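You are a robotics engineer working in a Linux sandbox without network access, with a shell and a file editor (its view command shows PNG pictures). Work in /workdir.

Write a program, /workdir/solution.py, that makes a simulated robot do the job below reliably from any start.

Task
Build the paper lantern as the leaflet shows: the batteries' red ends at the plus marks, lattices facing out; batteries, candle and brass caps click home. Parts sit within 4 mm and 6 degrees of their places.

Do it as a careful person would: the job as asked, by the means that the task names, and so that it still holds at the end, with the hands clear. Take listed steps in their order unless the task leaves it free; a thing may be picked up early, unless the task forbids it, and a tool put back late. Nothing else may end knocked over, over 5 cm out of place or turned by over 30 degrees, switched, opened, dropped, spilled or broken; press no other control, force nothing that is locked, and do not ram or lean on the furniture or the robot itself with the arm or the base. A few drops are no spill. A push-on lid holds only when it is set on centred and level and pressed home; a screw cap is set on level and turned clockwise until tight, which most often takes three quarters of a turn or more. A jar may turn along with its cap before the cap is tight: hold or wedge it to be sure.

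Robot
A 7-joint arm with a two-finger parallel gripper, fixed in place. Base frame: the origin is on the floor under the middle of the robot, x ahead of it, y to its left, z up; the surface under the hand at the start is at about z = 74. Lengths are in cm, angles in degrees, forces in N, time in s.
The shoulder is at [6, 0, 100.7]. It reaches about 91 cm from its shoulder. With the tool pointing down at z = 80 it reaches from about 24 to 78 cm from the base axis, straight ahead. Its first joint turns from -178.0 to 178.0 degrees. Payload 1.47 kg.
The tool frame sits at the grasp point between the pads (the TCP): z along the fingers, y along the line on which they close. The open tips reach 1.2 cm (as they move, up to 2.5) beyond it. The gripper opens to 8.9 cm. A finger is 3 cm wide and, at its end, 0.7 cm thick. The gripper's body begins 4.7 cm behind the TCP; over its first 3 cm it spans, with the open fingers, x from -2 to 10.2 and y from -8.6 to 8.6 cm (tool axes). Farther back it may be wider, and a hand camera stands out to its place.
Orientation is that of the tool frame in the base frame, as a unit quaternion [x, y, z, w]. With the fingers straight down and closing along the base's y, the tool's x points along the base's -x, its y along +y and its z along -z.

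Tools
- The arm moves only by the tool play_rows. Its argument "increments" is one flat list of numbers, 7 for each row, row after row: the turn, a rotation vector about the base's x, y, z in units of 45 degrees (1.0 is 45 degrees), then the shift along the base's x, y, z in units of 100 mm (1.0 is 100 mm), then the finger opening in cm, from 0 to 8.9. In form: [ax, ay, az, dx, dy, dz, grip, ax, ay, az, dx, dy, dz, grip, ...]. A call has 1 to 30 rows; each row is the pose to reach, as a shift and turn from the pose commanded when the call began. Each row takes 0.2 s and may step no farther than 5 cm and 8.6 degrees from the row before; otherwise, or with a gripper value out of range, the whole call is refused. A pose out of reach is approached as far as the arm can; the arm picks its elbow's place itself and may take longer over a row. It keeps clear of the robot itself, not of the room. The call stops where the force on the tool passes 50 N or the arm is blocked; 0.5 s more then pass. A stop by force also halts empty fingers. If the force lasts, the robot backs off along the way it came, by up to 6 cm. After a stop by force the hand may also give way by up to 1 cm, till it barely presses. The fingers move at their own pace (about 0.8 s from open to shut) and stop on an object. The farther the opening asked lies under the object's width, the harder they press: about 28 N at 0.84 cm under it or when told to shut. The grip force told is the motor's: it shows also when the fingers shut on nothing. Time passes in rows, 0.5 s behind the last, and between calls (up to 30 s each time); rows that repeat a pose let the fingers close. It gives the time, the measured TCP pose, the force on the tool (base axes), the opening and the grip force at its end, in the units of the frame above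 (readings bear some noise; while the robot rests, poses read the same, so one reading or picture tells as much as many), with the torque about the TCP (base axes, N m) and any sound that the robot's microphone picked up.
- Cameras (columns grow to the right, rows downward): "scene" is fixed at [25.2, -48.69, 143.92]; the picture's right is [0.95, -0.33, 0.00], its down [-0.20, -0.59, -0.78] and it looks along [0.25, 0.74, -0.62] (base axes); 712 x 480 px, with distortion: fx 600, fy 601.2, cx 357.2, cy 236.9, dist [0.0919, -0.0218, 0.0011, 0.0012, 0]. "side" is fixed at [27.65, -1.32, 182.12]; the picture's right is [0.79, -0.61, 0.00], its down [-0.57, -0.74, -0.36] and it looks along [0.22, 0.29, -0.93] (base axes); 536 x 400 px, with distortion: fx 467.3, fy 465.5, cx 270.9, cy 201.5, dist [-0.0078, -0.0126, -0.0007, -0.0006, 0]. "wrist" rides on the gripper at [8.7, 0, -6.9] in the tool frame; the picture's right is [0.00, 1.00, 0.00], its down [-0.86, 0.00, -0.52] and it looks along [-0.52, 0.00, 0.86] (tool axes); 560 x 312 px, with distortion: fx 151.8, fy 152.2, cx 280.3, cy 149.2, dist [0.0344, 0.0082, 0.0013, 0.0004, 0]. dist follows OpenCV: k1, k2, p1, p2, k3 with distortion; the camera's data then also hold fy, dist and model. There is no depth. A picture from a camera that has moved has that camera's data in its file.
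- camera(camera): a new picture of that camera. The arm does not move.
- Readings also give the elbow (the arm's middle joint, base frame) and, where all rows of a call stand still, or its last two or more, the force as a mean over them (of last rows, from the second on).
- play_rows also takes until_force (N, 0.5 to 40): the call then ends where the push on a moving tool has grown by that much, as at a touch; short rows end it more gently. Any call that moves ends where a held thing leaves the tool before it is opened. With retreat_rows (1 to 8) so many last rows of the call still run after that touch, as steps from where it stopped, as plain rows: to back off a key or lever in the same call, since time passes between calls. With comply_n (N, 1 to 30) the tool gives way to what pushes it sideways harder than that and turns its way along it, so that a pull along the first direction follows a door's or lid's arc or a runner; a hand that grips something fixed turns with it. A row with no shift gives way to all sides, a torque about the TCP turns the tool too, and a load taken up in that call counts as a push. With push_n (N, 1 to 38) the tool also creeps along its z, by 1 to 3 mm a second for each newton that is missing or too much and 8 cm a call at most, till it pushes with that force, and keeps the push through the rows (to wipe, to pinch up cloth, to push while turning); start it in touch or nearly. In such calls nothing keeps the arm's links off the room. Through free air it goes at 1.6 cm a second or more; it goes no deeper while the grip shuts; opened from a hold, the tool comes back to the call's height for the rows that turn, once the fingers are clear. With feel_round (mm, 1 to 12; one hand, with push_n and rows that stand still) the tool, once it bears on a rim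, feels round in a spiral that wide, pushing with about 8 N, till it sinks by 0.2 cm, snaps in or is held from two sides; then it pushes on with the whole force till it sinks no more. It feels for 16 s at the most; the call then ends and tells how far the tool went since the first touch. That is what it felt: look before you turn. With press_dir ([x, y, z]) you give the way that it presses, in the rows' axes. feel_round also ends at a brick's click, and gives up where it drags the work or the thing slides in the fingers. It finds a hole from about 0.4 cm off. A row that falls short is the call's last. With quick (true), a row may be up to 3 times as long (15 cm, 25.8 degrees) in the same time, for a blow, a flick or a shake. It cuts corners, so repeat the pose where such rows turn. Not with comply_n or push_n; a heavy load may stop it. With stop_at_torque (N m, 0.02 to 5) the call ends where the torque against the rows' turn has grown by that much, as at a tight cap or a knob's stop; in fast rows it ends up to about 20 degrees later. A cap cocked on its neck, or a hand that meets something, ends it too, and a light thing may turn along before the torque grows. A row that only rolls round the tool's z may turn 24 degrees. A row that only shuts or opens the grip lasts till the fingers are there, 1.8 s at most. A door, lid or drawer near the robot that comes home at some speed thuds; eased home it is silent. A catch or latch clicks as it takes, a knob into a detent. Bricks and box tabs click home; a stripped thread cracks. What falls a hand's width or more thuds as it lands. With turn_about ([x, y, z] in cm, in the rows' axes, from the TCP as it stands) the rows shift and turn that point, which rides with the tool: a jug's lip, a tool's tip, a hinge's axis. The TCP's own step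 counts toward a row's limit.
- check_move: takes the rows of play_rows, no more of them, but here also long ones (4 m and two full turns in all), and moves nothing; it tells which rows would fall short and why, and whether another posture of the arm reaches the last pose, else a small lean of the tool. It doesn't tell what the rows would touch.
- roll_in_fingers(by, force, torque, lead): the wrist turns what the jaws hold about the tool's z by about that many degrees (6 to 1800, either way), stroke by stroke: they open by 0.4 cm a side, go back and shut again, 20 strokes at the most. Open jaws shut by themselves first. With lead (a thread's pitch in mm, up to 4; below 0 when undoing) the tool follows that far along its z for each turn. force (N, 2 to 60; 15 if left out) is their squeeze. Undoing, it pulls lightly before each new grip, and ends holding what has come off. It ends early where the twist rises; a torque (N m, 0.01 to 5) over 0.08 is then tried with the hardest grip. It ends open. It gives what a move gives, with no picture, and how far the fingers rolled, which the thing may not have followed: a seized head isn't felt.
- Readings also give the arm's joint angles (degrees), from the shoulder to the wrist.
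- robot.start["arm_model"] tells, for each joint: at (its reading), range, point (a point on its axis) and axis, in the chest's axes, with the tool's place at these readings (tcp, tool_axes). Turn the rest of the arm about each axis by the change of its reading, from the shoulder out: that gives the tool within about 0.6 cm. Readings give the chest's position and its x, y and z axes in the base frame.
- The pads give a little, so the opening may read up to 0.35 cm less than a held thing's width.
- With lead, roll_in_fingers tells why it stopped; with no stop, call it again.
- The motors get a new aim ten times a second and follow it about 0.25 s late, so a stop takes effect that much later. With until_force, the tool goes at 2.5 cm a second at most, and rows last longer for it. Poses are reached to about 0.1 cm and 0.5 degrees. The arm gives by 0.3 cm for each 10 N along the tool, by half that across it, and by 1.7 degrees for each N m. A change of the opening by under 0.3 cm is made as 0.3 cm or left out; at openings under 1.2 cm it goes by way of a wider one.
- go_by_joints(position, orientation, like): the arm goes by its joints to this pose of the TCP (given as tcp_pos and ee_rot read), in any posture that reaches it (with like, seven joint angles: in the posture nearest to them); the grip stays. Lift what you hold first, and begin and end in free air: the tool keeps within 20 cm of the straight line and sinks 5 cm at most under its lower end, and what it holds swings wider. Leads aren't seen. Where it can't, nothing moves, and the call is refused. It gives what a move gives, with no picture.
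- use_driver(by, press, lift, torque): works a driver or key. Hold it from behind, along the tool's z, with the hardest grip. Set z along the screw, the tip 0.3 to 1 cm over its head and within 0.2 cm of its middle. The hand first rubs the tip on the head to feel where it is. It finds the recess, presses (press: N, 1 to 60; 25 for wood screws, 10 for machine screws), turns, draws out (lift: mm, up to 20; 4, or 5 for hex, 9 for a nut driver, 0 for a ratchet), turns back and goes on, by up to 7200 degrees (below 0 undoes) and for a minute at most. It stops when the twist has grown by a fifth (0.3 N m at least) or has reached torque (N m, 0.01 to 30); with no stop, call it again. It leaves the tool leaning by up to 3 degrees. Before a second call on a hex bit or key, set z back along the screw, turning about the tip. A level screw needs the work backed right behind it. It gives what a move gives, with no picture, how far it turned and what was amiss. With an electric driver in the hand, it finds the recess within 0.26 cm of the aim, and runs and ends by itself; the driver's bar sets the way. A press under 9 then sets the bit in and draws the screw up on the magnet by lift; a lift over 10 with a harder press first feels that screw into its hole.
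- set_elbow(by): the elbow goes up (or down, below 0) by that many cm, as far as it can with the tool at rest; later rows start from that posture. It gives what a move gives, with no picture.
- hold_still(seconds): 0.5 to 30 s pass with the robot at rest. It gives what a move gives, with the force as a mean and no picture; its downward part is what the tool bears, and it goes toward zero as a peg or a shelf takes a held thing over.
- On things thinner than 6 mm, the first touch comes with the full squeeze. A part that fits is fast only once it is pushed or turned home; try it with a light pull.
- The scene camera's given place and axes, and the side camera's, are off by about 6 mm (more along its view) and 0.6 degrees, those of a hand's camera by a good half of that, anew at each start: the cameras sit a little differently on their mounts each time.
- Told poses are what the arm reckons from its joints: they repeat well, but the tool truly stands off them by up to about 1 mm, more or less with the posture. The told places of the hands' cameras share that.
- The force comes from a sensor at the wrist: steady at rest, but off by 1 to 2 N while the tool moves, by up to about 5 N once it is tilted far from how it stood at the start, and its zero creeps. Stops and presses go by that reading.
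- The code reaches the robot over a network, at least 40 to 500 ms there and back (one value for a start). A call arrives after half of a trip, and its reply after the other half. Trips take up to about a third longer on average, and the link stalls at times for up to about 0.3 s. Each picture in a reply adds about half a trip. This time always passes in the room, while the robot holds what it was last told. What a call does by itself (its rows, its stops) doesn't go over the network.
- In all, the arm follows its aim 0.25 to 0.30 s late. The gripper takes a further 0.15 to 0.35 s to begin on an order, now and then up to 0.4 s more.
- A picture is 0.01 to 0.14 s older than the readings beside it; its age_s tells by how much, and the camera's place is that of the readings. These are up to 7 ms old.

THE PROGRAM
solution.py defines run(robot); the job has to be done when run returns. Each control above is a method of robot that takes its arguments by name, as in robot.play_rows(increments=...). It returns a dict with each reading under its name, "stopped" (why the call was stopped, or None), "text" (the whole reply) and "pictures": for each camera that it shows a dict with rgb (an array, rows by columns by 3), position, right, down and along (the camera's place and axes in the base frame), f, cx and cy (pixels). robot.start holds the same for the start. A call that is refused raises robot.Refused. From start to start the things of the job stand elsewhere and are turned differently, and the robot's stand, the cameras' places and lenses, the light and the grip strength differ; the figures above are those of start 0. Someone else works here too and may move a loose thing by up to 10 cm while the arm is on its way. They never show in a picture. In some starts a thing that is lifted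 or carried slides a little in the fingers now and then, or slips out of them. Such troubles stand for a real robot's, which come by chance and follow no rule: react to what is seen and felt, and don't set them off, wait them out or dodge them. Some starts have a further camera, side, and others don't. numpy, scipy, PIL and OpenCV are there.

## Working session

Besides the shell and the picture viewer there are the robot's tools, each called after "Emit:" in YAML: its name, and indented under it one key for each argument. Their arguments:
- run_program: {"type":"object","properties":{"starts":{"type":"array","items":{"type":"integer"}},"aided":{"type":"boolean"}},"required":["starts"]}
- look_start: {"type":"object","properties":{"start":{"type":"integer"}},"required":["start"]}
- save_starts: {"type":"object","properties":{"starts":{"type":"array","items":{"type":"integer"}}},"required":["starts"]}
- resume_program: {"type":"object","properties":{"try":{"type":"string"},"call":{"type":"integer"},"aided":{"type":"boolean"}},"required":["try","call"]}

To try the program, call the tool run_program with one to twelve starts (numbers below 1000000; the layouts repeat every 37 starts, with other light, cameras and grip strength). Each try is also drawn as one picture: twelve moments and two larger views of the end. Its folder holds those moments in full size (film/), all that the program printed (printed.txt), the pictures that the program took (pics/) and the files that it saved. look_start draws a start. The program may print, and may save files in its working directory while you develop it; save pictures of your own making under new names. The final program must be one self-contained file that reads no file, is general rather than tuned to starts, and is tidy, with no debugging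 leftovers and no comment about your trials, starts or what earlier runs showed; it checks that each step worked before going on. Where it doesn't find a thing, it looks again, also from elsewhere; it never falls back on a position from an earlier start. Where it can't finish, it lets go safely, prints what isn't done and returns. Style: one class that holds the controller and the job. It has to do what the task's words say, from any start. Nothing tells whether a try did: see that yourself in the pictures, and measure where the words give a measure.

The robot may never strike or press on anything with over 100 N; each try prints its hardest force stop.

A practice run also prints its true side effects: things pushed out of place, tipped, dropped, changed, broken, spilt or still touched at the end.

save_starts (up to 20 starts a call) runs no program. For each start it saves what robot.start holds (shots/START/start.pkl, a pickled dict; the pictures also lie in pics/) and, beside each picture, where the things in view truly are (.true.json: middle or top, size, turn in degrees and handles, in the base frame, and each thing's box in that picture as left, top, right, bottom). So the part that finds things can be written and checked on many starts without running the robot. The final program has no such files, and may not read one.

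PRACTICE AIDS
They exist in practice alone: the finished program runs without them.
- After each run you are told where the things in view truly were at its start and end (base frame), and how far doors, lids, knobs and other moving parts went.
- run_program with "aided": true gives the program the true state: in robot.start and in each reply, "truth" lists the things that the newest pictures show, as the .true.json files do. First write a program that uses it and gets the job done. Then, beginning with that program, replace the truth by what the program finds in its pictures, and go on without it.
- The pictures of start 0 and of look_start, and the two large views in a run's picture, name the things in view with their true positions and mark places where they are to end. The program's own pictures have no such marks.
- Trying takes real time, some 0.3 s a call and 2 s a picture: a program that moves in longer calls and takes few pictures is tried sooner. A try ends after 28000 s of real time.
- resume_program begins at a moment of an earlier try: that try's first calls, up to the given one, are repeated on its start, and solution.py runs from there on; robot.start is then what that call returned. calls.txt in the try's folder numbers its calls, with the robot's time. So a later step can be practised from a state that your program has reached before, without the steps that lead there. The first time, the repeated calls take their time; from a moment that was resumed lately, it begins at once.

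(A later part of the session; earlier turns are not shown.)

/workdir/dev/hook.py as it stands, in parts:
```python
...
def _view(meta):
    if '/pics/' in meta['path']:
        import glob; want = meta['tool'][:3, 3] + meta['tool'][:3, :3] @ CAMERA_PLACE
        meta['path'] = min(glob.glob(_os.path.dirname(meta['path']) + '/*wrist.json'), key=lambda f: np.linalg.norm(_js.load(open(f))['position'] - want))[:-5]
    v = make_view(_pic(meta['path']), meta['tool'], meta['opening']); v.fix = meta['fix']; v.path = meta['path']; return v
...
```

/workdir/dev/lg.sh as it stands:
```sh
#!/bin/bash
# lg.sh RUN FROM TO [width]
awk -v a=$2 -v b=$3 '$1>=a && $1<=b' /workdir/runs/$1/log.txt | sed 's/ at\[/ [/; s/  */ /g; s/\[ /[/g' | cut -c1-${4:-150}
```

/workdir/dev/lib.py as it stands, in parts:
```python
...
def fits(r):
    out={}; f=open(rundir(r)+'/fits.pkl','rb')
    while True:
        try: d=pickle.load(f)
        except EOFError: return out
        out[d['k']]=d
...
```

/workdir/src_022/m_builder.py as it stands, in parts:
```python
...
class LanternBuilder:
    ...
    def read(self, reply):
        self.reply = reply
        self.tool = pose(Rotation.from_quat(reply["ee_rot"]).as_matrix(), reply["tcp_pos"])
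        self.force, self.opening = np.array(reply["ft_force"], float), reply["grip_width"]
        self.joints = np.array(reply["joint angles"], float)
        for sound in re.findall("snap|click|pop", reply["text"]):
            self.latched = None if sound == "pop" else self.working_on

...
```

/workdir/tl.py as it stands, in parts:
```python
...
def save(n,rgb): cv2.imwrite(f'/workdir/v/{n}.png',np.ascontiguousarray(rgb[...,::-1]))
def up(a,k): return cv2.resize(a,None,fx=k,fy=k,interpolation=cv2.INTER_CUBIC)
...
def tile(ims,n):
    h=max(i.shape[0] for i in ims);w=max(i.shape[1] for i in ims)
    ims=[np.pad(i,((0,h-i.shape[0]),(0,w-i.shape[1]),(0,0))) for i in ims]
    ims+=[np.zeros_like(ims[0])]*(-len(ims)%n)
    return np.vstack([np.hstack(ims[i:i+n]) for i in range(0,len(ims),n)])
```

View /workdir/v/t1.png

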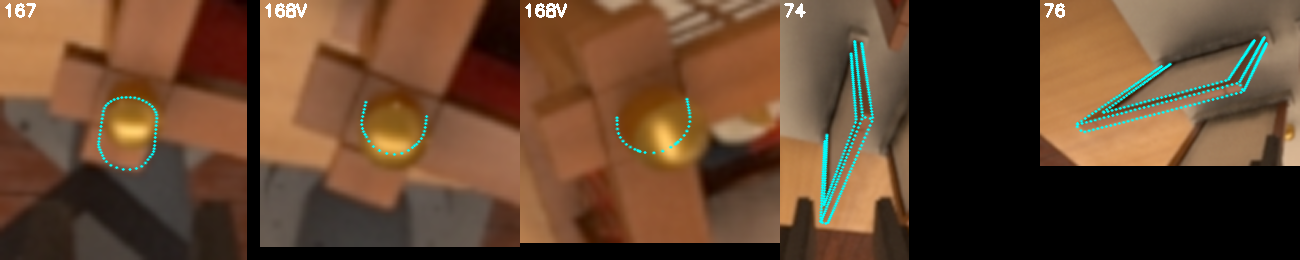

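```bash
cd /workdir && grep -n "stopped" runs/022_start3/calls.log runs/022_start15/calls.log | grep -v "by as much as was asked" | sed 's/ T \[.* w / w /' | cut -c1-330 | head -5; echo "== 5"; dev/lg.sh 022_start5 214 345 135 | grep -v "plinth #\|resync" | head -60
```

```text
runs/022_start3/calls.log:676:676 1258.1 play_rows 11r g1.3  [26.86, 62.08, 87.33] F [-0.9, 0.1, -1.0] w 3.13 18.6 [73, 39, -3, 77, 2, 61, 108] stops so far: 1, the hardest at 59 N | stopped in row 11: the force on the tool passed its limit at 59 N (the readings are from after the stop); the commanded pose is now the measured on
runs/022_start3/calls.log:681:681 1264.1 play_rows 18r g1.3  [26.71, 61.12, 86.39] F [0.1, 0.2, -0.6] w 3.04 12.0 [71, 40, 1, 77, 0, 63, 105] stops so far: 1, the hardest at 59 N | stopped in row 3: the held thing left the tool; the commanded pose is now the measured one
runs/022_start15/calls.log:96:96 176.7 play_rows 2r g0.0  [35.52, 37.36, 81.0] F [-0.7, -1.0, 1.7] w 0.0 22.0 [36, 15, 16, 128, -6, 37, -30] heard: snap | stops so far: 1, the hardest at 50 N | stopped in row 2: the force on the tool passed its limit at 50 N (the readings are from after the stop); the commanded pose is now the m
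== 5
214 412s check #70 post s0.78 c1.00 n221 [50.1 -19.42 81.89] err[0. -0.02 0.07] yaw1 t0 0.05 [-0.02 -0.03 -0.01] [0.78 0.59 0.75 0.62 0
214 412s --- posts cpu 41
216 416s refit #71 post s0.79 c1.00 n339 [51.11 -50.39 81.89] err[0.11 0.02 0.07] yaw1 t0 0.79 [0.03 -0.01 -0.01] [-0.14 0.02 0.56]
216 416s plan post ('posts', 1) cost 1.5 open 3.8 gap 0.60 tilt 0/0 [0. 0. 10.5 127.28 127.28 0. ]
218 420s refit #72 post s0.78 c0.87 n559 [51.11 -50.39 81.9 ] err[0.11 0.01 0.07] yaw1 t0 0.78 [0. -0.01 0. ] [0.08 -0.03 -0.09]
223 429s hold #73 post s0.62 c0.95 n263 [51.02 -50.37 86.18] err[0.02 -0.07 0.06] yaw1 t0 [-0.08 -0.02 -0.08] | alt 0.61 n251 [-0.05 -0
224 433s MISHAP a post slipped out of the fingers
224 433s TROUBLE a post slipped out of the fingers
224 433s --- posts cpu 42
228 443s found #74 post s0.64 c0.81 n1004 [58.6 -15.57 75. ] err[-0.05 0.09 0. ] yaw0 t90
234 454s locate #75 post s0.69 c0.91 n2365 [58.63 -15.65 74.97] err[-0.01 0.01 -0.03] yaw-42 t90 new 0.79 alone 0.80 0.0 up -0.00 [0.03
234 454s plan post None cost 7.5 open 3.8 gap 0.60 tilt 38/53 [2.14 0. 9.75 -0. -127.5 -0. ]
236 461s locate #76 post s0.68 c0.79 n2593 [58.63 -15.65 74.99] err[-0.01 0.01 -0.01] yaw-15 t90 new 0.57 alone 0.73 0.4 up -0.00 [0. -
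241 470s hold #77 post s0.74 c0.66 n246 [58.55 -15.78 79.26] err[0.01 -0.01 0.06] yaw-13 t90 [-0.04 0.01 -0.21] | alt 0.74 n246 [-0.05 
244 478s hold #78 post s0.81 c0.50 n246 [37.92 39.91 83.98] err[-0.07 0.01 0.05] yaw-0 t0 [0.01 0.01 0.09] | alt 0.81 n244 [-0.01 0.03 
249 488s --- posts cpu 51
255 499s locate #79 post s0.66 c1.00 n1362 [37.93 39.94 80.96] err[0.03 -0.06 0.03] yaw-2 t0 new 0.63 alone 0.85 1.1 up 1.00 [-0.07 -0.
255 499s plan post ('posts', 1) cost 1.0 open 3.8 gap 0.60 tilt 0/0 [0. 0. 10.5 127.28 127.28 0. ]
257 504s locate #80 post s0.67 c1.00 n1592 [37.92 39.94 80.96] err[0.02 -0.06 0.03] yaw-2 t0 new 0.79 alone 0.83 0.2 up 1.00 [-0.01 -0.
262 514s hold #81 post s0.78 c1.00 n253 [37.89 39.91 85.24] err[-0.11 -0.09 0.02] yaw0 t0 [0.01 -0.01 0.07] | alt 0.78 n253 [0.02 -0.02
265 522s hold #82 post s0.77 c1.00 n254 [49.5 -7.5 86.76] err[0. 0.01 -0.06] yaw0 t0 [0. 0. 0.27] | alt 0.77 n254 [-0. 0.01 0.32] 2.0
267 527s probe [0 0] -0.03 [-0.14 -0.26 0.11] [-0.02 0.01 -0.03] [-0.2 0.7 -0.1]
268 531s lowered -0.02 [-0.2 0.5 0.5]
271 534s check #85 post s0.83 c1.00 n221 [49.58 -7.38 81.88] err[-0.02 0.02 0.05] yaw0 t0 0.07 [0.04 0.04 -0.02] [0.83 0.59 0.34 0.32 0
271 534s --- cream panels cpu 55
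273 538s refit #86 cream panel s0.89 c0.91 n149 [54.07 21.28 80.7 ] err[-0.03 -0.02 -0. ] yaw0 t0 0.89 [-0.03 -0. -0. ] [0.03 0.16 0.26
273 538s plan cream panel ('cream panels', 0) cost 1.2 open 2.4 gap 0.60 tilt 0/0 [0. 0. 11.27 0. 180. 0. ]
276 545s refit #87 cream panel s0.82 c0.97 n406 [54.04 21.28 80.69] err[-0.06 -0.02 -0.01] yaw0 t0 0.81 [-0.03 -0. -0.01] [0.34 0.08 -0
281 553s hold #88 cream panel s0.82 c0.92 n245 [54. 21.28 84.45] err[-0. -0.02 -0.05] yaw1 t0 [0.04 0. -0.17] | alt 0.82 n245 [0.03 0.0
284 561s hold #89 cream panel s0.63 c0.94 n246 [49.9 -13.44 97.68] err[0. 0.06 -0.02] yaw0 t0 [-0.02 -0. -0.27] | alt 0.63 n246 [-0.02 
286 566s corner A 0 -0.06 [-5.39 -0.08 11.44 5.47 -0.06 12.29] [-0.3 0.8 -0.4] [-0.13, -0.05, 0.01]
288 570s corner B 0 [-5.68 -0.05 11.41 5.22 -0.06 11.38] [0. 1. -0.8] [-0.16, 0.01, 0.01] False
291 580s lowered 0.01 [-0.4 1.2 0.8]
294 583s check #92 cream panel s0.85 c0.99 n165 [49.85 -13.43 82.66] err[0.05 0.07 -0.04] yaw0 t0 0.09 [0.02 -0.02 -0.04] [0.85 0.75 0.
294 583s --- cream panels cpu 57
296 586s refit #93 cream panel s0.75 c0.95 n278 [47.04 21.54 80.7 ] err[-0.06 0.04 -0. ] yaw0 t0 0.76 [-0.06 0.03 -0. ] [0.14 0.52 0.27
296 586s plan cream panel ('cream panels', 1) cost 1.4 open 2.4 gap 0.60 tilt 1/0 [0. 0. 11.27 0. 180. 0. ]
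299 593s refit #94 cream panel s0.77 c0.98 n550 [47.05 21.53 80.69] err[-0.05 0.03 -0.01] yaw0 t0 0.81 [0.01 -0.01 -0.01] [-0.11 -0.43 
304 601s hold #95 cream panel s0.83 c0.91 n240 [47.05 21.5 84.38] err[0.05 0. -0.02] yaw0 t0 [0.02 0.01 -0.12] | alt 0.84 n240 [-0.01 0
306 606s hold #96 cream panel s0.61 c1.00 n243 [37.82 -14.13 97.66] err[0.02 -0.13 0.36] yaw-0 t0 [0.01 0.02 -0.91] | alt 0.68 n235 [-0
308 611s corner A 0 0.03 [-5.34 -0.01 11.54 5.53 -0.02 12.37] [-0.3 0.7 -0.2] [-0.11, -0.06, 0.02]
310 615s corner B 0 [-5.57 0.02 11.35 5.33 0.01 11.39] [-0.1 0.7 0.1] [-0.14, -0.03, 0.01] False
313 624s lowered 0.39 [-0.8 0.7 0.8]
315 628s lowered 0.38 [-0.4 -0.2 0.9]
317 633s lowered 0.37 [-0.1 0.6 0.7]
319 638s lowered 0.35 [-0.4 1.1 0.3]
321 643s lowered 0.34 [-0.7 0.9 0.5]
324 646s check #99 cream panel s0.82 c1.00 n167 [37.85 -13.96 82.67] err[0.05 -0.06 -0.03] yaw1 t0 0.12 [-0.03 0.04 -0.03] [0.82 0.75 0
324 646s --- red panels cpu 59
327 650s refit #100 red panel s0.77 c0.95 n149 [53.55 6.9 80.7 ] err[0.05 -0. 0. ] yaw0 t0 0.78 [-0.09 0. 0. ] [-0.16 0.04 0.2 ]
327 650s plan red panel ('red panels', 0) cost 1.0 open 2.4 gap 0.60 tilt 0/0 [0. 0. 11.27 0. 180. 0. ]
329 652s refit #101 red panel s0.79 c0.98 n408 [53.54 6.88 80.7 ] err[0.04 -0.02 -0. ] yaw0 t0 0.83 [-0. -0.02 -0. ] [0.56 0.2 0.01]
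334 660s hold #102 red panel s0.82 c0.92 n247 [53.6 6.84 84.41] err[-0. -0.06 0.01] yaw0 t0 [-0.03 0. -0.08] | alt 0.82 n245 [0.03 0.01
336 665s hold #103 red panel s0.87 c1.00 n246 [43.58 -7.81 97.63] err[-0.02 -0.01 0.03] yaw0 t0 [0.01 0. -0.28] | alt 0.87 n246 [0.01 0
338 670s corner A 0 -0.05 [-5.41 0.08 11.47 5.46 0.06 12.28] [-0.6 1.4 -0.5] [-0.22, -0.1, 0.04]
340 674s corner B 0 [-5.7 0.09 11.38 5.2 0.07 11.38] [-0.4 1.1 -0.3] [-0.18, -0.07, 0.02] False
343 682s lowered 1.93 [0.9 1. 0. ]
345 687s lowered 1.85 [0.7 0.4 -0.3]
```

```bash
cd /workdir && dev/lg.sh 022_start5 345 445 135 | grep -v "plinth #\|resync\|hold\|refit\|probe\|swayed" | head -30; python - <<'E'
exec(open('/workdir/dev/lib.py').read())
F=fits('022_start5'); ims=[]
for k,d in F.items():
    if d['tag'] in('check',) and d['model']=='red panel' or k in (84,):
        v=_view(d['views'][-1]); ims.append(up((255*(v.smooth[:220,120:440].clip(0,255)/255)**.7).astype(np.uint8),1.6))
save('t1',tile(ims[:3],3))
E
```

```text
345 687s lowered 1.85 [0.7 0.4 -0.3]
347 692s lowered 1.85 [0.4 0.9 -0.2]
349 696s lowered 1.85 [0.6 1.1 0.2]
351 701s lowered 1.81 [0.1 1.6 -0.2]
354 705s check #106 red panel s0.67 c1.00 n163 [44.27 -7.69 82.72] err[0.57 0.01 -1.78] yaw0 t1 0.13 [0. -0.02 0.02] [0.67 0.71 0.69 0.
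354 705s --- red panels cpu 62
356 708s plan red panel ('red panels', 1) cost 1.2 open 2.4 gap 0.60 tilt 0/0 [0. 0. 11.27 180. -0. 0. ]
370 738s corner A 0 -0.04 [5.31 0. 11.47 -5.56 0.05 12.31] [-0.4 0.9 0.2] [-0.16, -0.08, 0.02]
372 741s corner B 0 [5.61 0.03 11.47 -5.29 0.06 11.5 ] [-0.1 1.1 -0.1] [-0.18, -0.04, 0.01] False
375 751s lowered 0.01 [-1.2 1.6 0.4]
378 754s check #115 red panel s0.86 c1.00 n161 [44.12 -19.74 82.69] err[0.02 -0.04 -0.01] yaw0 t0 0.09 [0.01 -0.04 -0.01] [0.86 0.83 0.
378 754s --- lower rails cpu 69
382 761s locate #116 rail s0.80 c0.90 n1015 [29.67 -34.84 75.41] err[-0.03 -0.04 0.01] yaw1 t0 new 0.76 alone 0.77 0.1 up 1.00 [0.07 0.
382 761s plan rail ('lower rails', 1) cost 0.9 open 3.8 gap 0.60 tilt 0/0 [0. 0. 2.15 0. 180. 0. ]
384 765s locate #117 rail s0.74 c0.92 n1505 [29.68 -34.84 75.42] err[-0.02 -0.04 0.02] yaw1 t0 new 0.65 alone 0.70 0.4 up 1.00 [0.01 -0
443 842s MISHAP a rail did not go into its seat
443 842s replan ('lower rails', 1) cost 0.3 tilt 0 [37.83 -14.05 91.56]
```

View /workdir/v/t1.png

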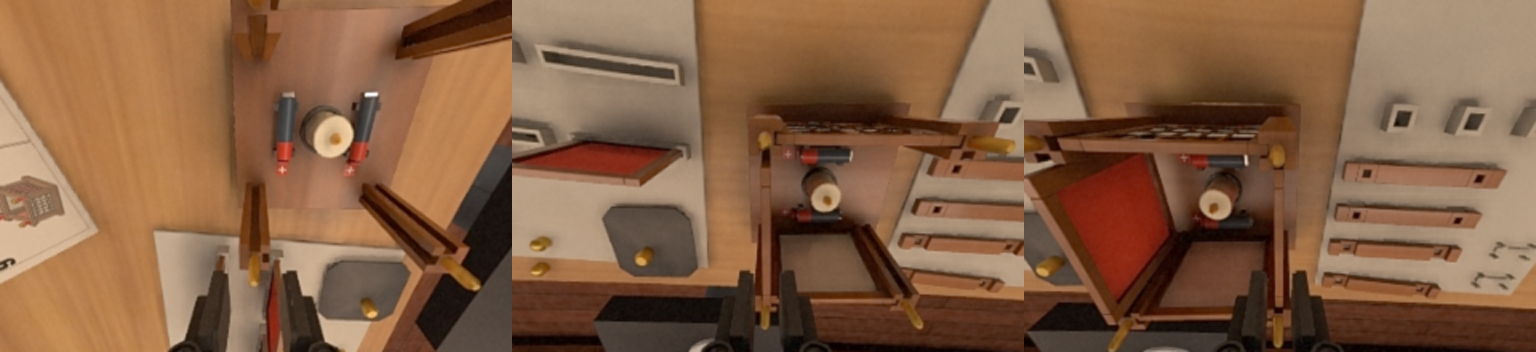

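```bash
cd /workdir && dev/lg.sh 022_start10 218 316 175 | grep -v "plinth #\|resync" | head -34; sed -n 231,241p runs/022_start10/calls.log | sed 's/ T \[[^]]*\]//; s/\[[-0-9]*, [-0-9, ]*\]//' | cut -c1-190; sed -n 93,96p runs/022_start15/calls.log | sed 's/ T \[[^]]*\]//' | cut -c1-130
```

```text
219 430s check #78 post s0.79 c1.00 n225 [41.41 5.24 81.84] err[-0.1 0.04 0.01] yaw-0 t0 0.09 [-0.05 0.02 -0.06] [0.79 0.56 0.28 0.26 0.42 0.34]
219 430s --- cream panels cpu 42
221 434s refit #79 cream panel s0.67 c0.64 n404 [52.42 38.41 80.69] err[-0.18 0.01 -0.01] yaw0 t0 0.67 [0.01 -0.12 -0.01] [-0.04 0.56 -0.11]
221 434s plan cream panel ('cream panels', 0) cost 0.9 open 2.4 gap 0.60 tilt 1/0 [0. 0. 11.27 0. 180. 0. ]
223 438s refit #80 cream panel s0.69 c0.89 n671 [52.44 38.42 80.7 ] err[-0.16 0.02 -0. ] yaw0 t0 0.74 [0.02 0.01 0. ] [0.13 0.04 0.01]
228 446s hold #81 cream panel s0.33 c1.00 n219 [52.37 38.35 84.4 ] err[-0.13 -0.15 2.1 ] yaw0 t1 [-0.04 -0.01 -0.36] | alt 0.56 n197 [0.04 1.53 -4.58] 0.6
228 446s slid #82 cream panel s0.56 c1.00 n197 [52.42 38.03 82.88] err[-0.08 -0.47 0.58] yaw1 t1 [0.04 1.53 -4.58]
230 452s hold #83 cream panel s0.50 c0.81 n201 [47.4 5.15 97.66] err[-0.4 0.15 0.56] yaw-0 t5 [-0.04 -0. 0.7 ] | alt 0.55 n205 [-0.01 0.45 5.46] 0.6
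230 452s MISHAP a panel has slid in the fingers
230 452s replan None cost 0.2 tilt 4 [35.94 55.9 86.78]
232 458s hold #85 cream panel s0.47 c0.89 n201 [35.98 56.05 82.83] err[-0.32 -0.25 0.53] yaw0 t4 [0.02 0. 0.55] | alt 0.48 n198 [-0.06 0.29 0.91] 0.6
240 470s squared #86 cream panel s0.51 c0.89 n261 [36.26 56.43 82.94] err[0.16 0.23 0.04] yaw0 t0 [-0.45 -0. 0. 0.06 -0.01 0.06]
240 470s replan ('cream panels', 0) cost 0.0 tilt 0 [47.1 5.14 88.2 ]
241 472s MISHAP a cream panel slipped out of the fingers
241 472s TROUBLE a cream panel slipped out of the fingers
241 472s --- cream panels cpu 44
245 480s found #87 cream panel s0.57 c0.87 n750 [32.16 40.71 76.22] err[0.36 -0.59 0.22] yaw-0 t88
249 488s locate #88 cream panel s0.51 c0.97 n1485 [31.94 40.46 76.1 ] err[0.14 -0.84 0.1 ] yaw-0 t88 new 0.43 alone 0.68 12.1 up -0.24 [-0.22 -0.25 -0.12]
255 503s found #89 cream panel s0.45 c0.99 n1315 [32.19 41.18 74.66] err[0.39 -0.12 -1.34] yaw2 t88
260 514s locate #90 cream panel s0.38 c0.94 n1527 [32.19 41.48 75.05] err[0.39 0.18 -0.95] yaw0 t88 new 0.41 alone 0.72 1.8 up -0.04 [-0.01 0.3 0.39]
264 523s found #91 cream panel s0.54 c0.98 n676 [32.48 40.94 74.79] err[0.68 -0.36 -1.21] yaw-0 t88
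268 530s locate #92 cream panel s0.50 c0.97 n874 [31.88 40.33 74.44] err[0.08 -0.97 -1.56] yaw-1 t88 new 0.35 alone 0.58 6.1 up 0.06 [-0.6 -0.61 -0.35]
268 530s TROUBLE a cream panel could not be made out
268 530s --- cream panels cpu 60
270 534s refit #93 cream panel s0.69 c0.86 n404 [45.5 37.22 80.69] err[-0.2 0.02 -0.01] yaw1 t0 0.69 [-0.02 -0.02 -0.01] [-0.22 0.54 0.04]
270 534s plan cream panel ('cream panels', 0) cost 0.9 open 2.4 gap 0.60 tilt 1/0 [0. 0. 11.27 0. 180. 0. ]
272 538s refit #94 cream panel s0.64 c0.98 n673 [45.57 37.21 80.72] err[-0.13 0.01 0.02] yaw0 t0 0.76 [0.08 -0.01 0.03] [0.71 0.22 -0.5 ]
277 546s hold #95 cream panel s0.35 c0.98 n219 [45.48 37.06 84.49] err[-0.12 -0.14 2.09] yaw0 t1 [-0.03 -0.01 -0.83] | alt 0.59 n203 [0.03 1.5 -3.38] 0.6
277 546s slid #96 cream panel s0.59 c1.00 n203 [45.51 36.89 82.99] err[-0.09 -0.31 0.59] yaw0 t1 [0.03 1.5 -3.38]
279 552s hold #97 cream panel s0.51 c1.00 n202 [47.48 5.09 97.68] err[-0.32 -0.01 0.88] yaw-0 t3 [0.04 0.01 0.02] | alt 0.68 n202 [-0.09 0.86 3.95] 0.6
279 552s slid #98 cream panel s0.68 c0.86 n202 [47.77 5.08 96.83] err[-0.03 -0.02 0.03] yaw-0 t3 [-0.09 0.86 3.95]
281 554s hold #100 cream panel s0.74 c0.91 n202 [47.41 5.1 97.7 ] err[-0.09 0. -0. ] yaw-0 t0 [-0.01 0.01 -0.08] | alt 0.75 n201 [-0.03 0.04 -0.27] 0.6
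281 554s MISHAP a panel has slid in the fingers
281 554s replan None cost 0.0 tilt 0 [36.03 -52.04 87.6 ]
231 458.5 play_rows 26r g0.0  [35.9, 55.9, 89.74] F [-0.5, 0.0, 0.3] w 0.6 27.5  
232 None camera  {'camera': 'wrist'} None F None T None w None None [] 
233 460.1 play_rows 2r g0.0  [35.92, 55.9, 89.85] F [-0.4, 0.0, 0.4] w 0.6 26.7  
234 461.8 play_rows 5r g0.0 {'until_force': 4} [35.92, 55.91, 87.63] F [-0.3, 0.0, 1.8] w 0.6 27.1  
235 463.2 play_rows 22r g0.0 {'until_force': 3} [35.93, 55.91, 87.63] F [-0.1, 0.3, 1.4] w 0.6 26.9  stopped in row 4: the force on the tool changed by as much as was asked; the commanded po
236 464.7 play_rows 2r g1.3  [35.92, 55.9, 87.63] F [-0.3, 0.0, 0.5] w 1.27 0.1  mean force: [-0.27, 0.15, 0.64]
237 466.6 play_rows 6r g1.3 {'until_force': 6} [36.02, 56.16, 85.42] F [-0.6, -0.1, 0.2] w 1.27 0.1  
238 468.0 play_rows 2r g0.0  [36.02, 56.17, 85.4] F [-0.3, -0.1, 0.0] w 0.6 27.1  mean force: [-0.43, -0.2, 0.13]
239 469.5 play_rows 4r g0.0  [36.04, 56.11, 88.43] F [-0.2, -0.3, 0.0] w 0.6 27.1  
240 None camera  {'camera': 'wrist'} None F None T None w None None [] 
241 471.7 play_rows 26r g0.0  [36.09, 56.13, 105.17] F [-0.1, -0.1, -0.2] w 0.0 22.4  stopped in row 5: the held thing left the tool; the commanded pose is now the measured one
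93 173.3 play_rows 2r g0.0  [35.56, 37.53, 81.55] F [-5.6, -6.4, 25.7] w 0.0 22.0 [36, 15, 16, 127, -6, 38, -30] 
94 174.3 play_rows 2r g0.0  [35.55, 37.5, 81.52] F [-5.0, -6.9, 30.2] w 0.0 22.3 [36, 14, 16, 127, -6, 37, -30] 
95 175.4 play_rows 2r g0.0  [35.55, 37.5, 81.47] F [-5.6, -8.5, 35.7] w 0.0 22.5 [36, 14, 16, 128, -6, 37, -30] 
96 176.7 play_rows 2r g0.0  [35.52, 37.36, 81.0] F [-0.7, -1.0, 1.7] w 0.0 22.0 [36, 15, 16, 128, -6, 37, -30] heard: snap | stops
```

```bash
cd /workdir && ls && wc -l src/* && cat build.py
```

```text
build.py
dev
pics
runs
shots
solution.py
src
src_021
src_022
start0
tl.py
v
   215 src/a_geom.py
   250 src/b_model.py
   198 src/c_fit.py
   242 src/d_find.py
   389 src/e_plan.py
   749 src/m_builder.py
  2043 total
"usage: build.py final | build.py [stop=NAME] [resume=RUN:CALL]"
import sys,glob
src=''.join(open(f).read() for f in sorted(glob.glob('/workdir/src/*.py')))
if sys.argv[1:]==['final']:
    out=[]
    for l in src.split('\n'):
        if l.endswith('#DEV'): continue
        if l.endswith('#DEDENT'): l=l[4:-len('  #DEDENT')]
        out.append(l)
    src='\n'.join(out)
else:
    c=dict(a.split('=') for a in sys.argv[1:])
    if 'resume' in c: r,n=c['resume'].split(':'); c['resume']=(r,int(n))
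    src+=f'\nCONFIG={c!r}\n'+open('/workdir/dev/hook.py').read()
compile(src,'solution.py','exec'); open('/workdir/solution.py','w').write(src); print(len(src.split('\n')),'lines')
```

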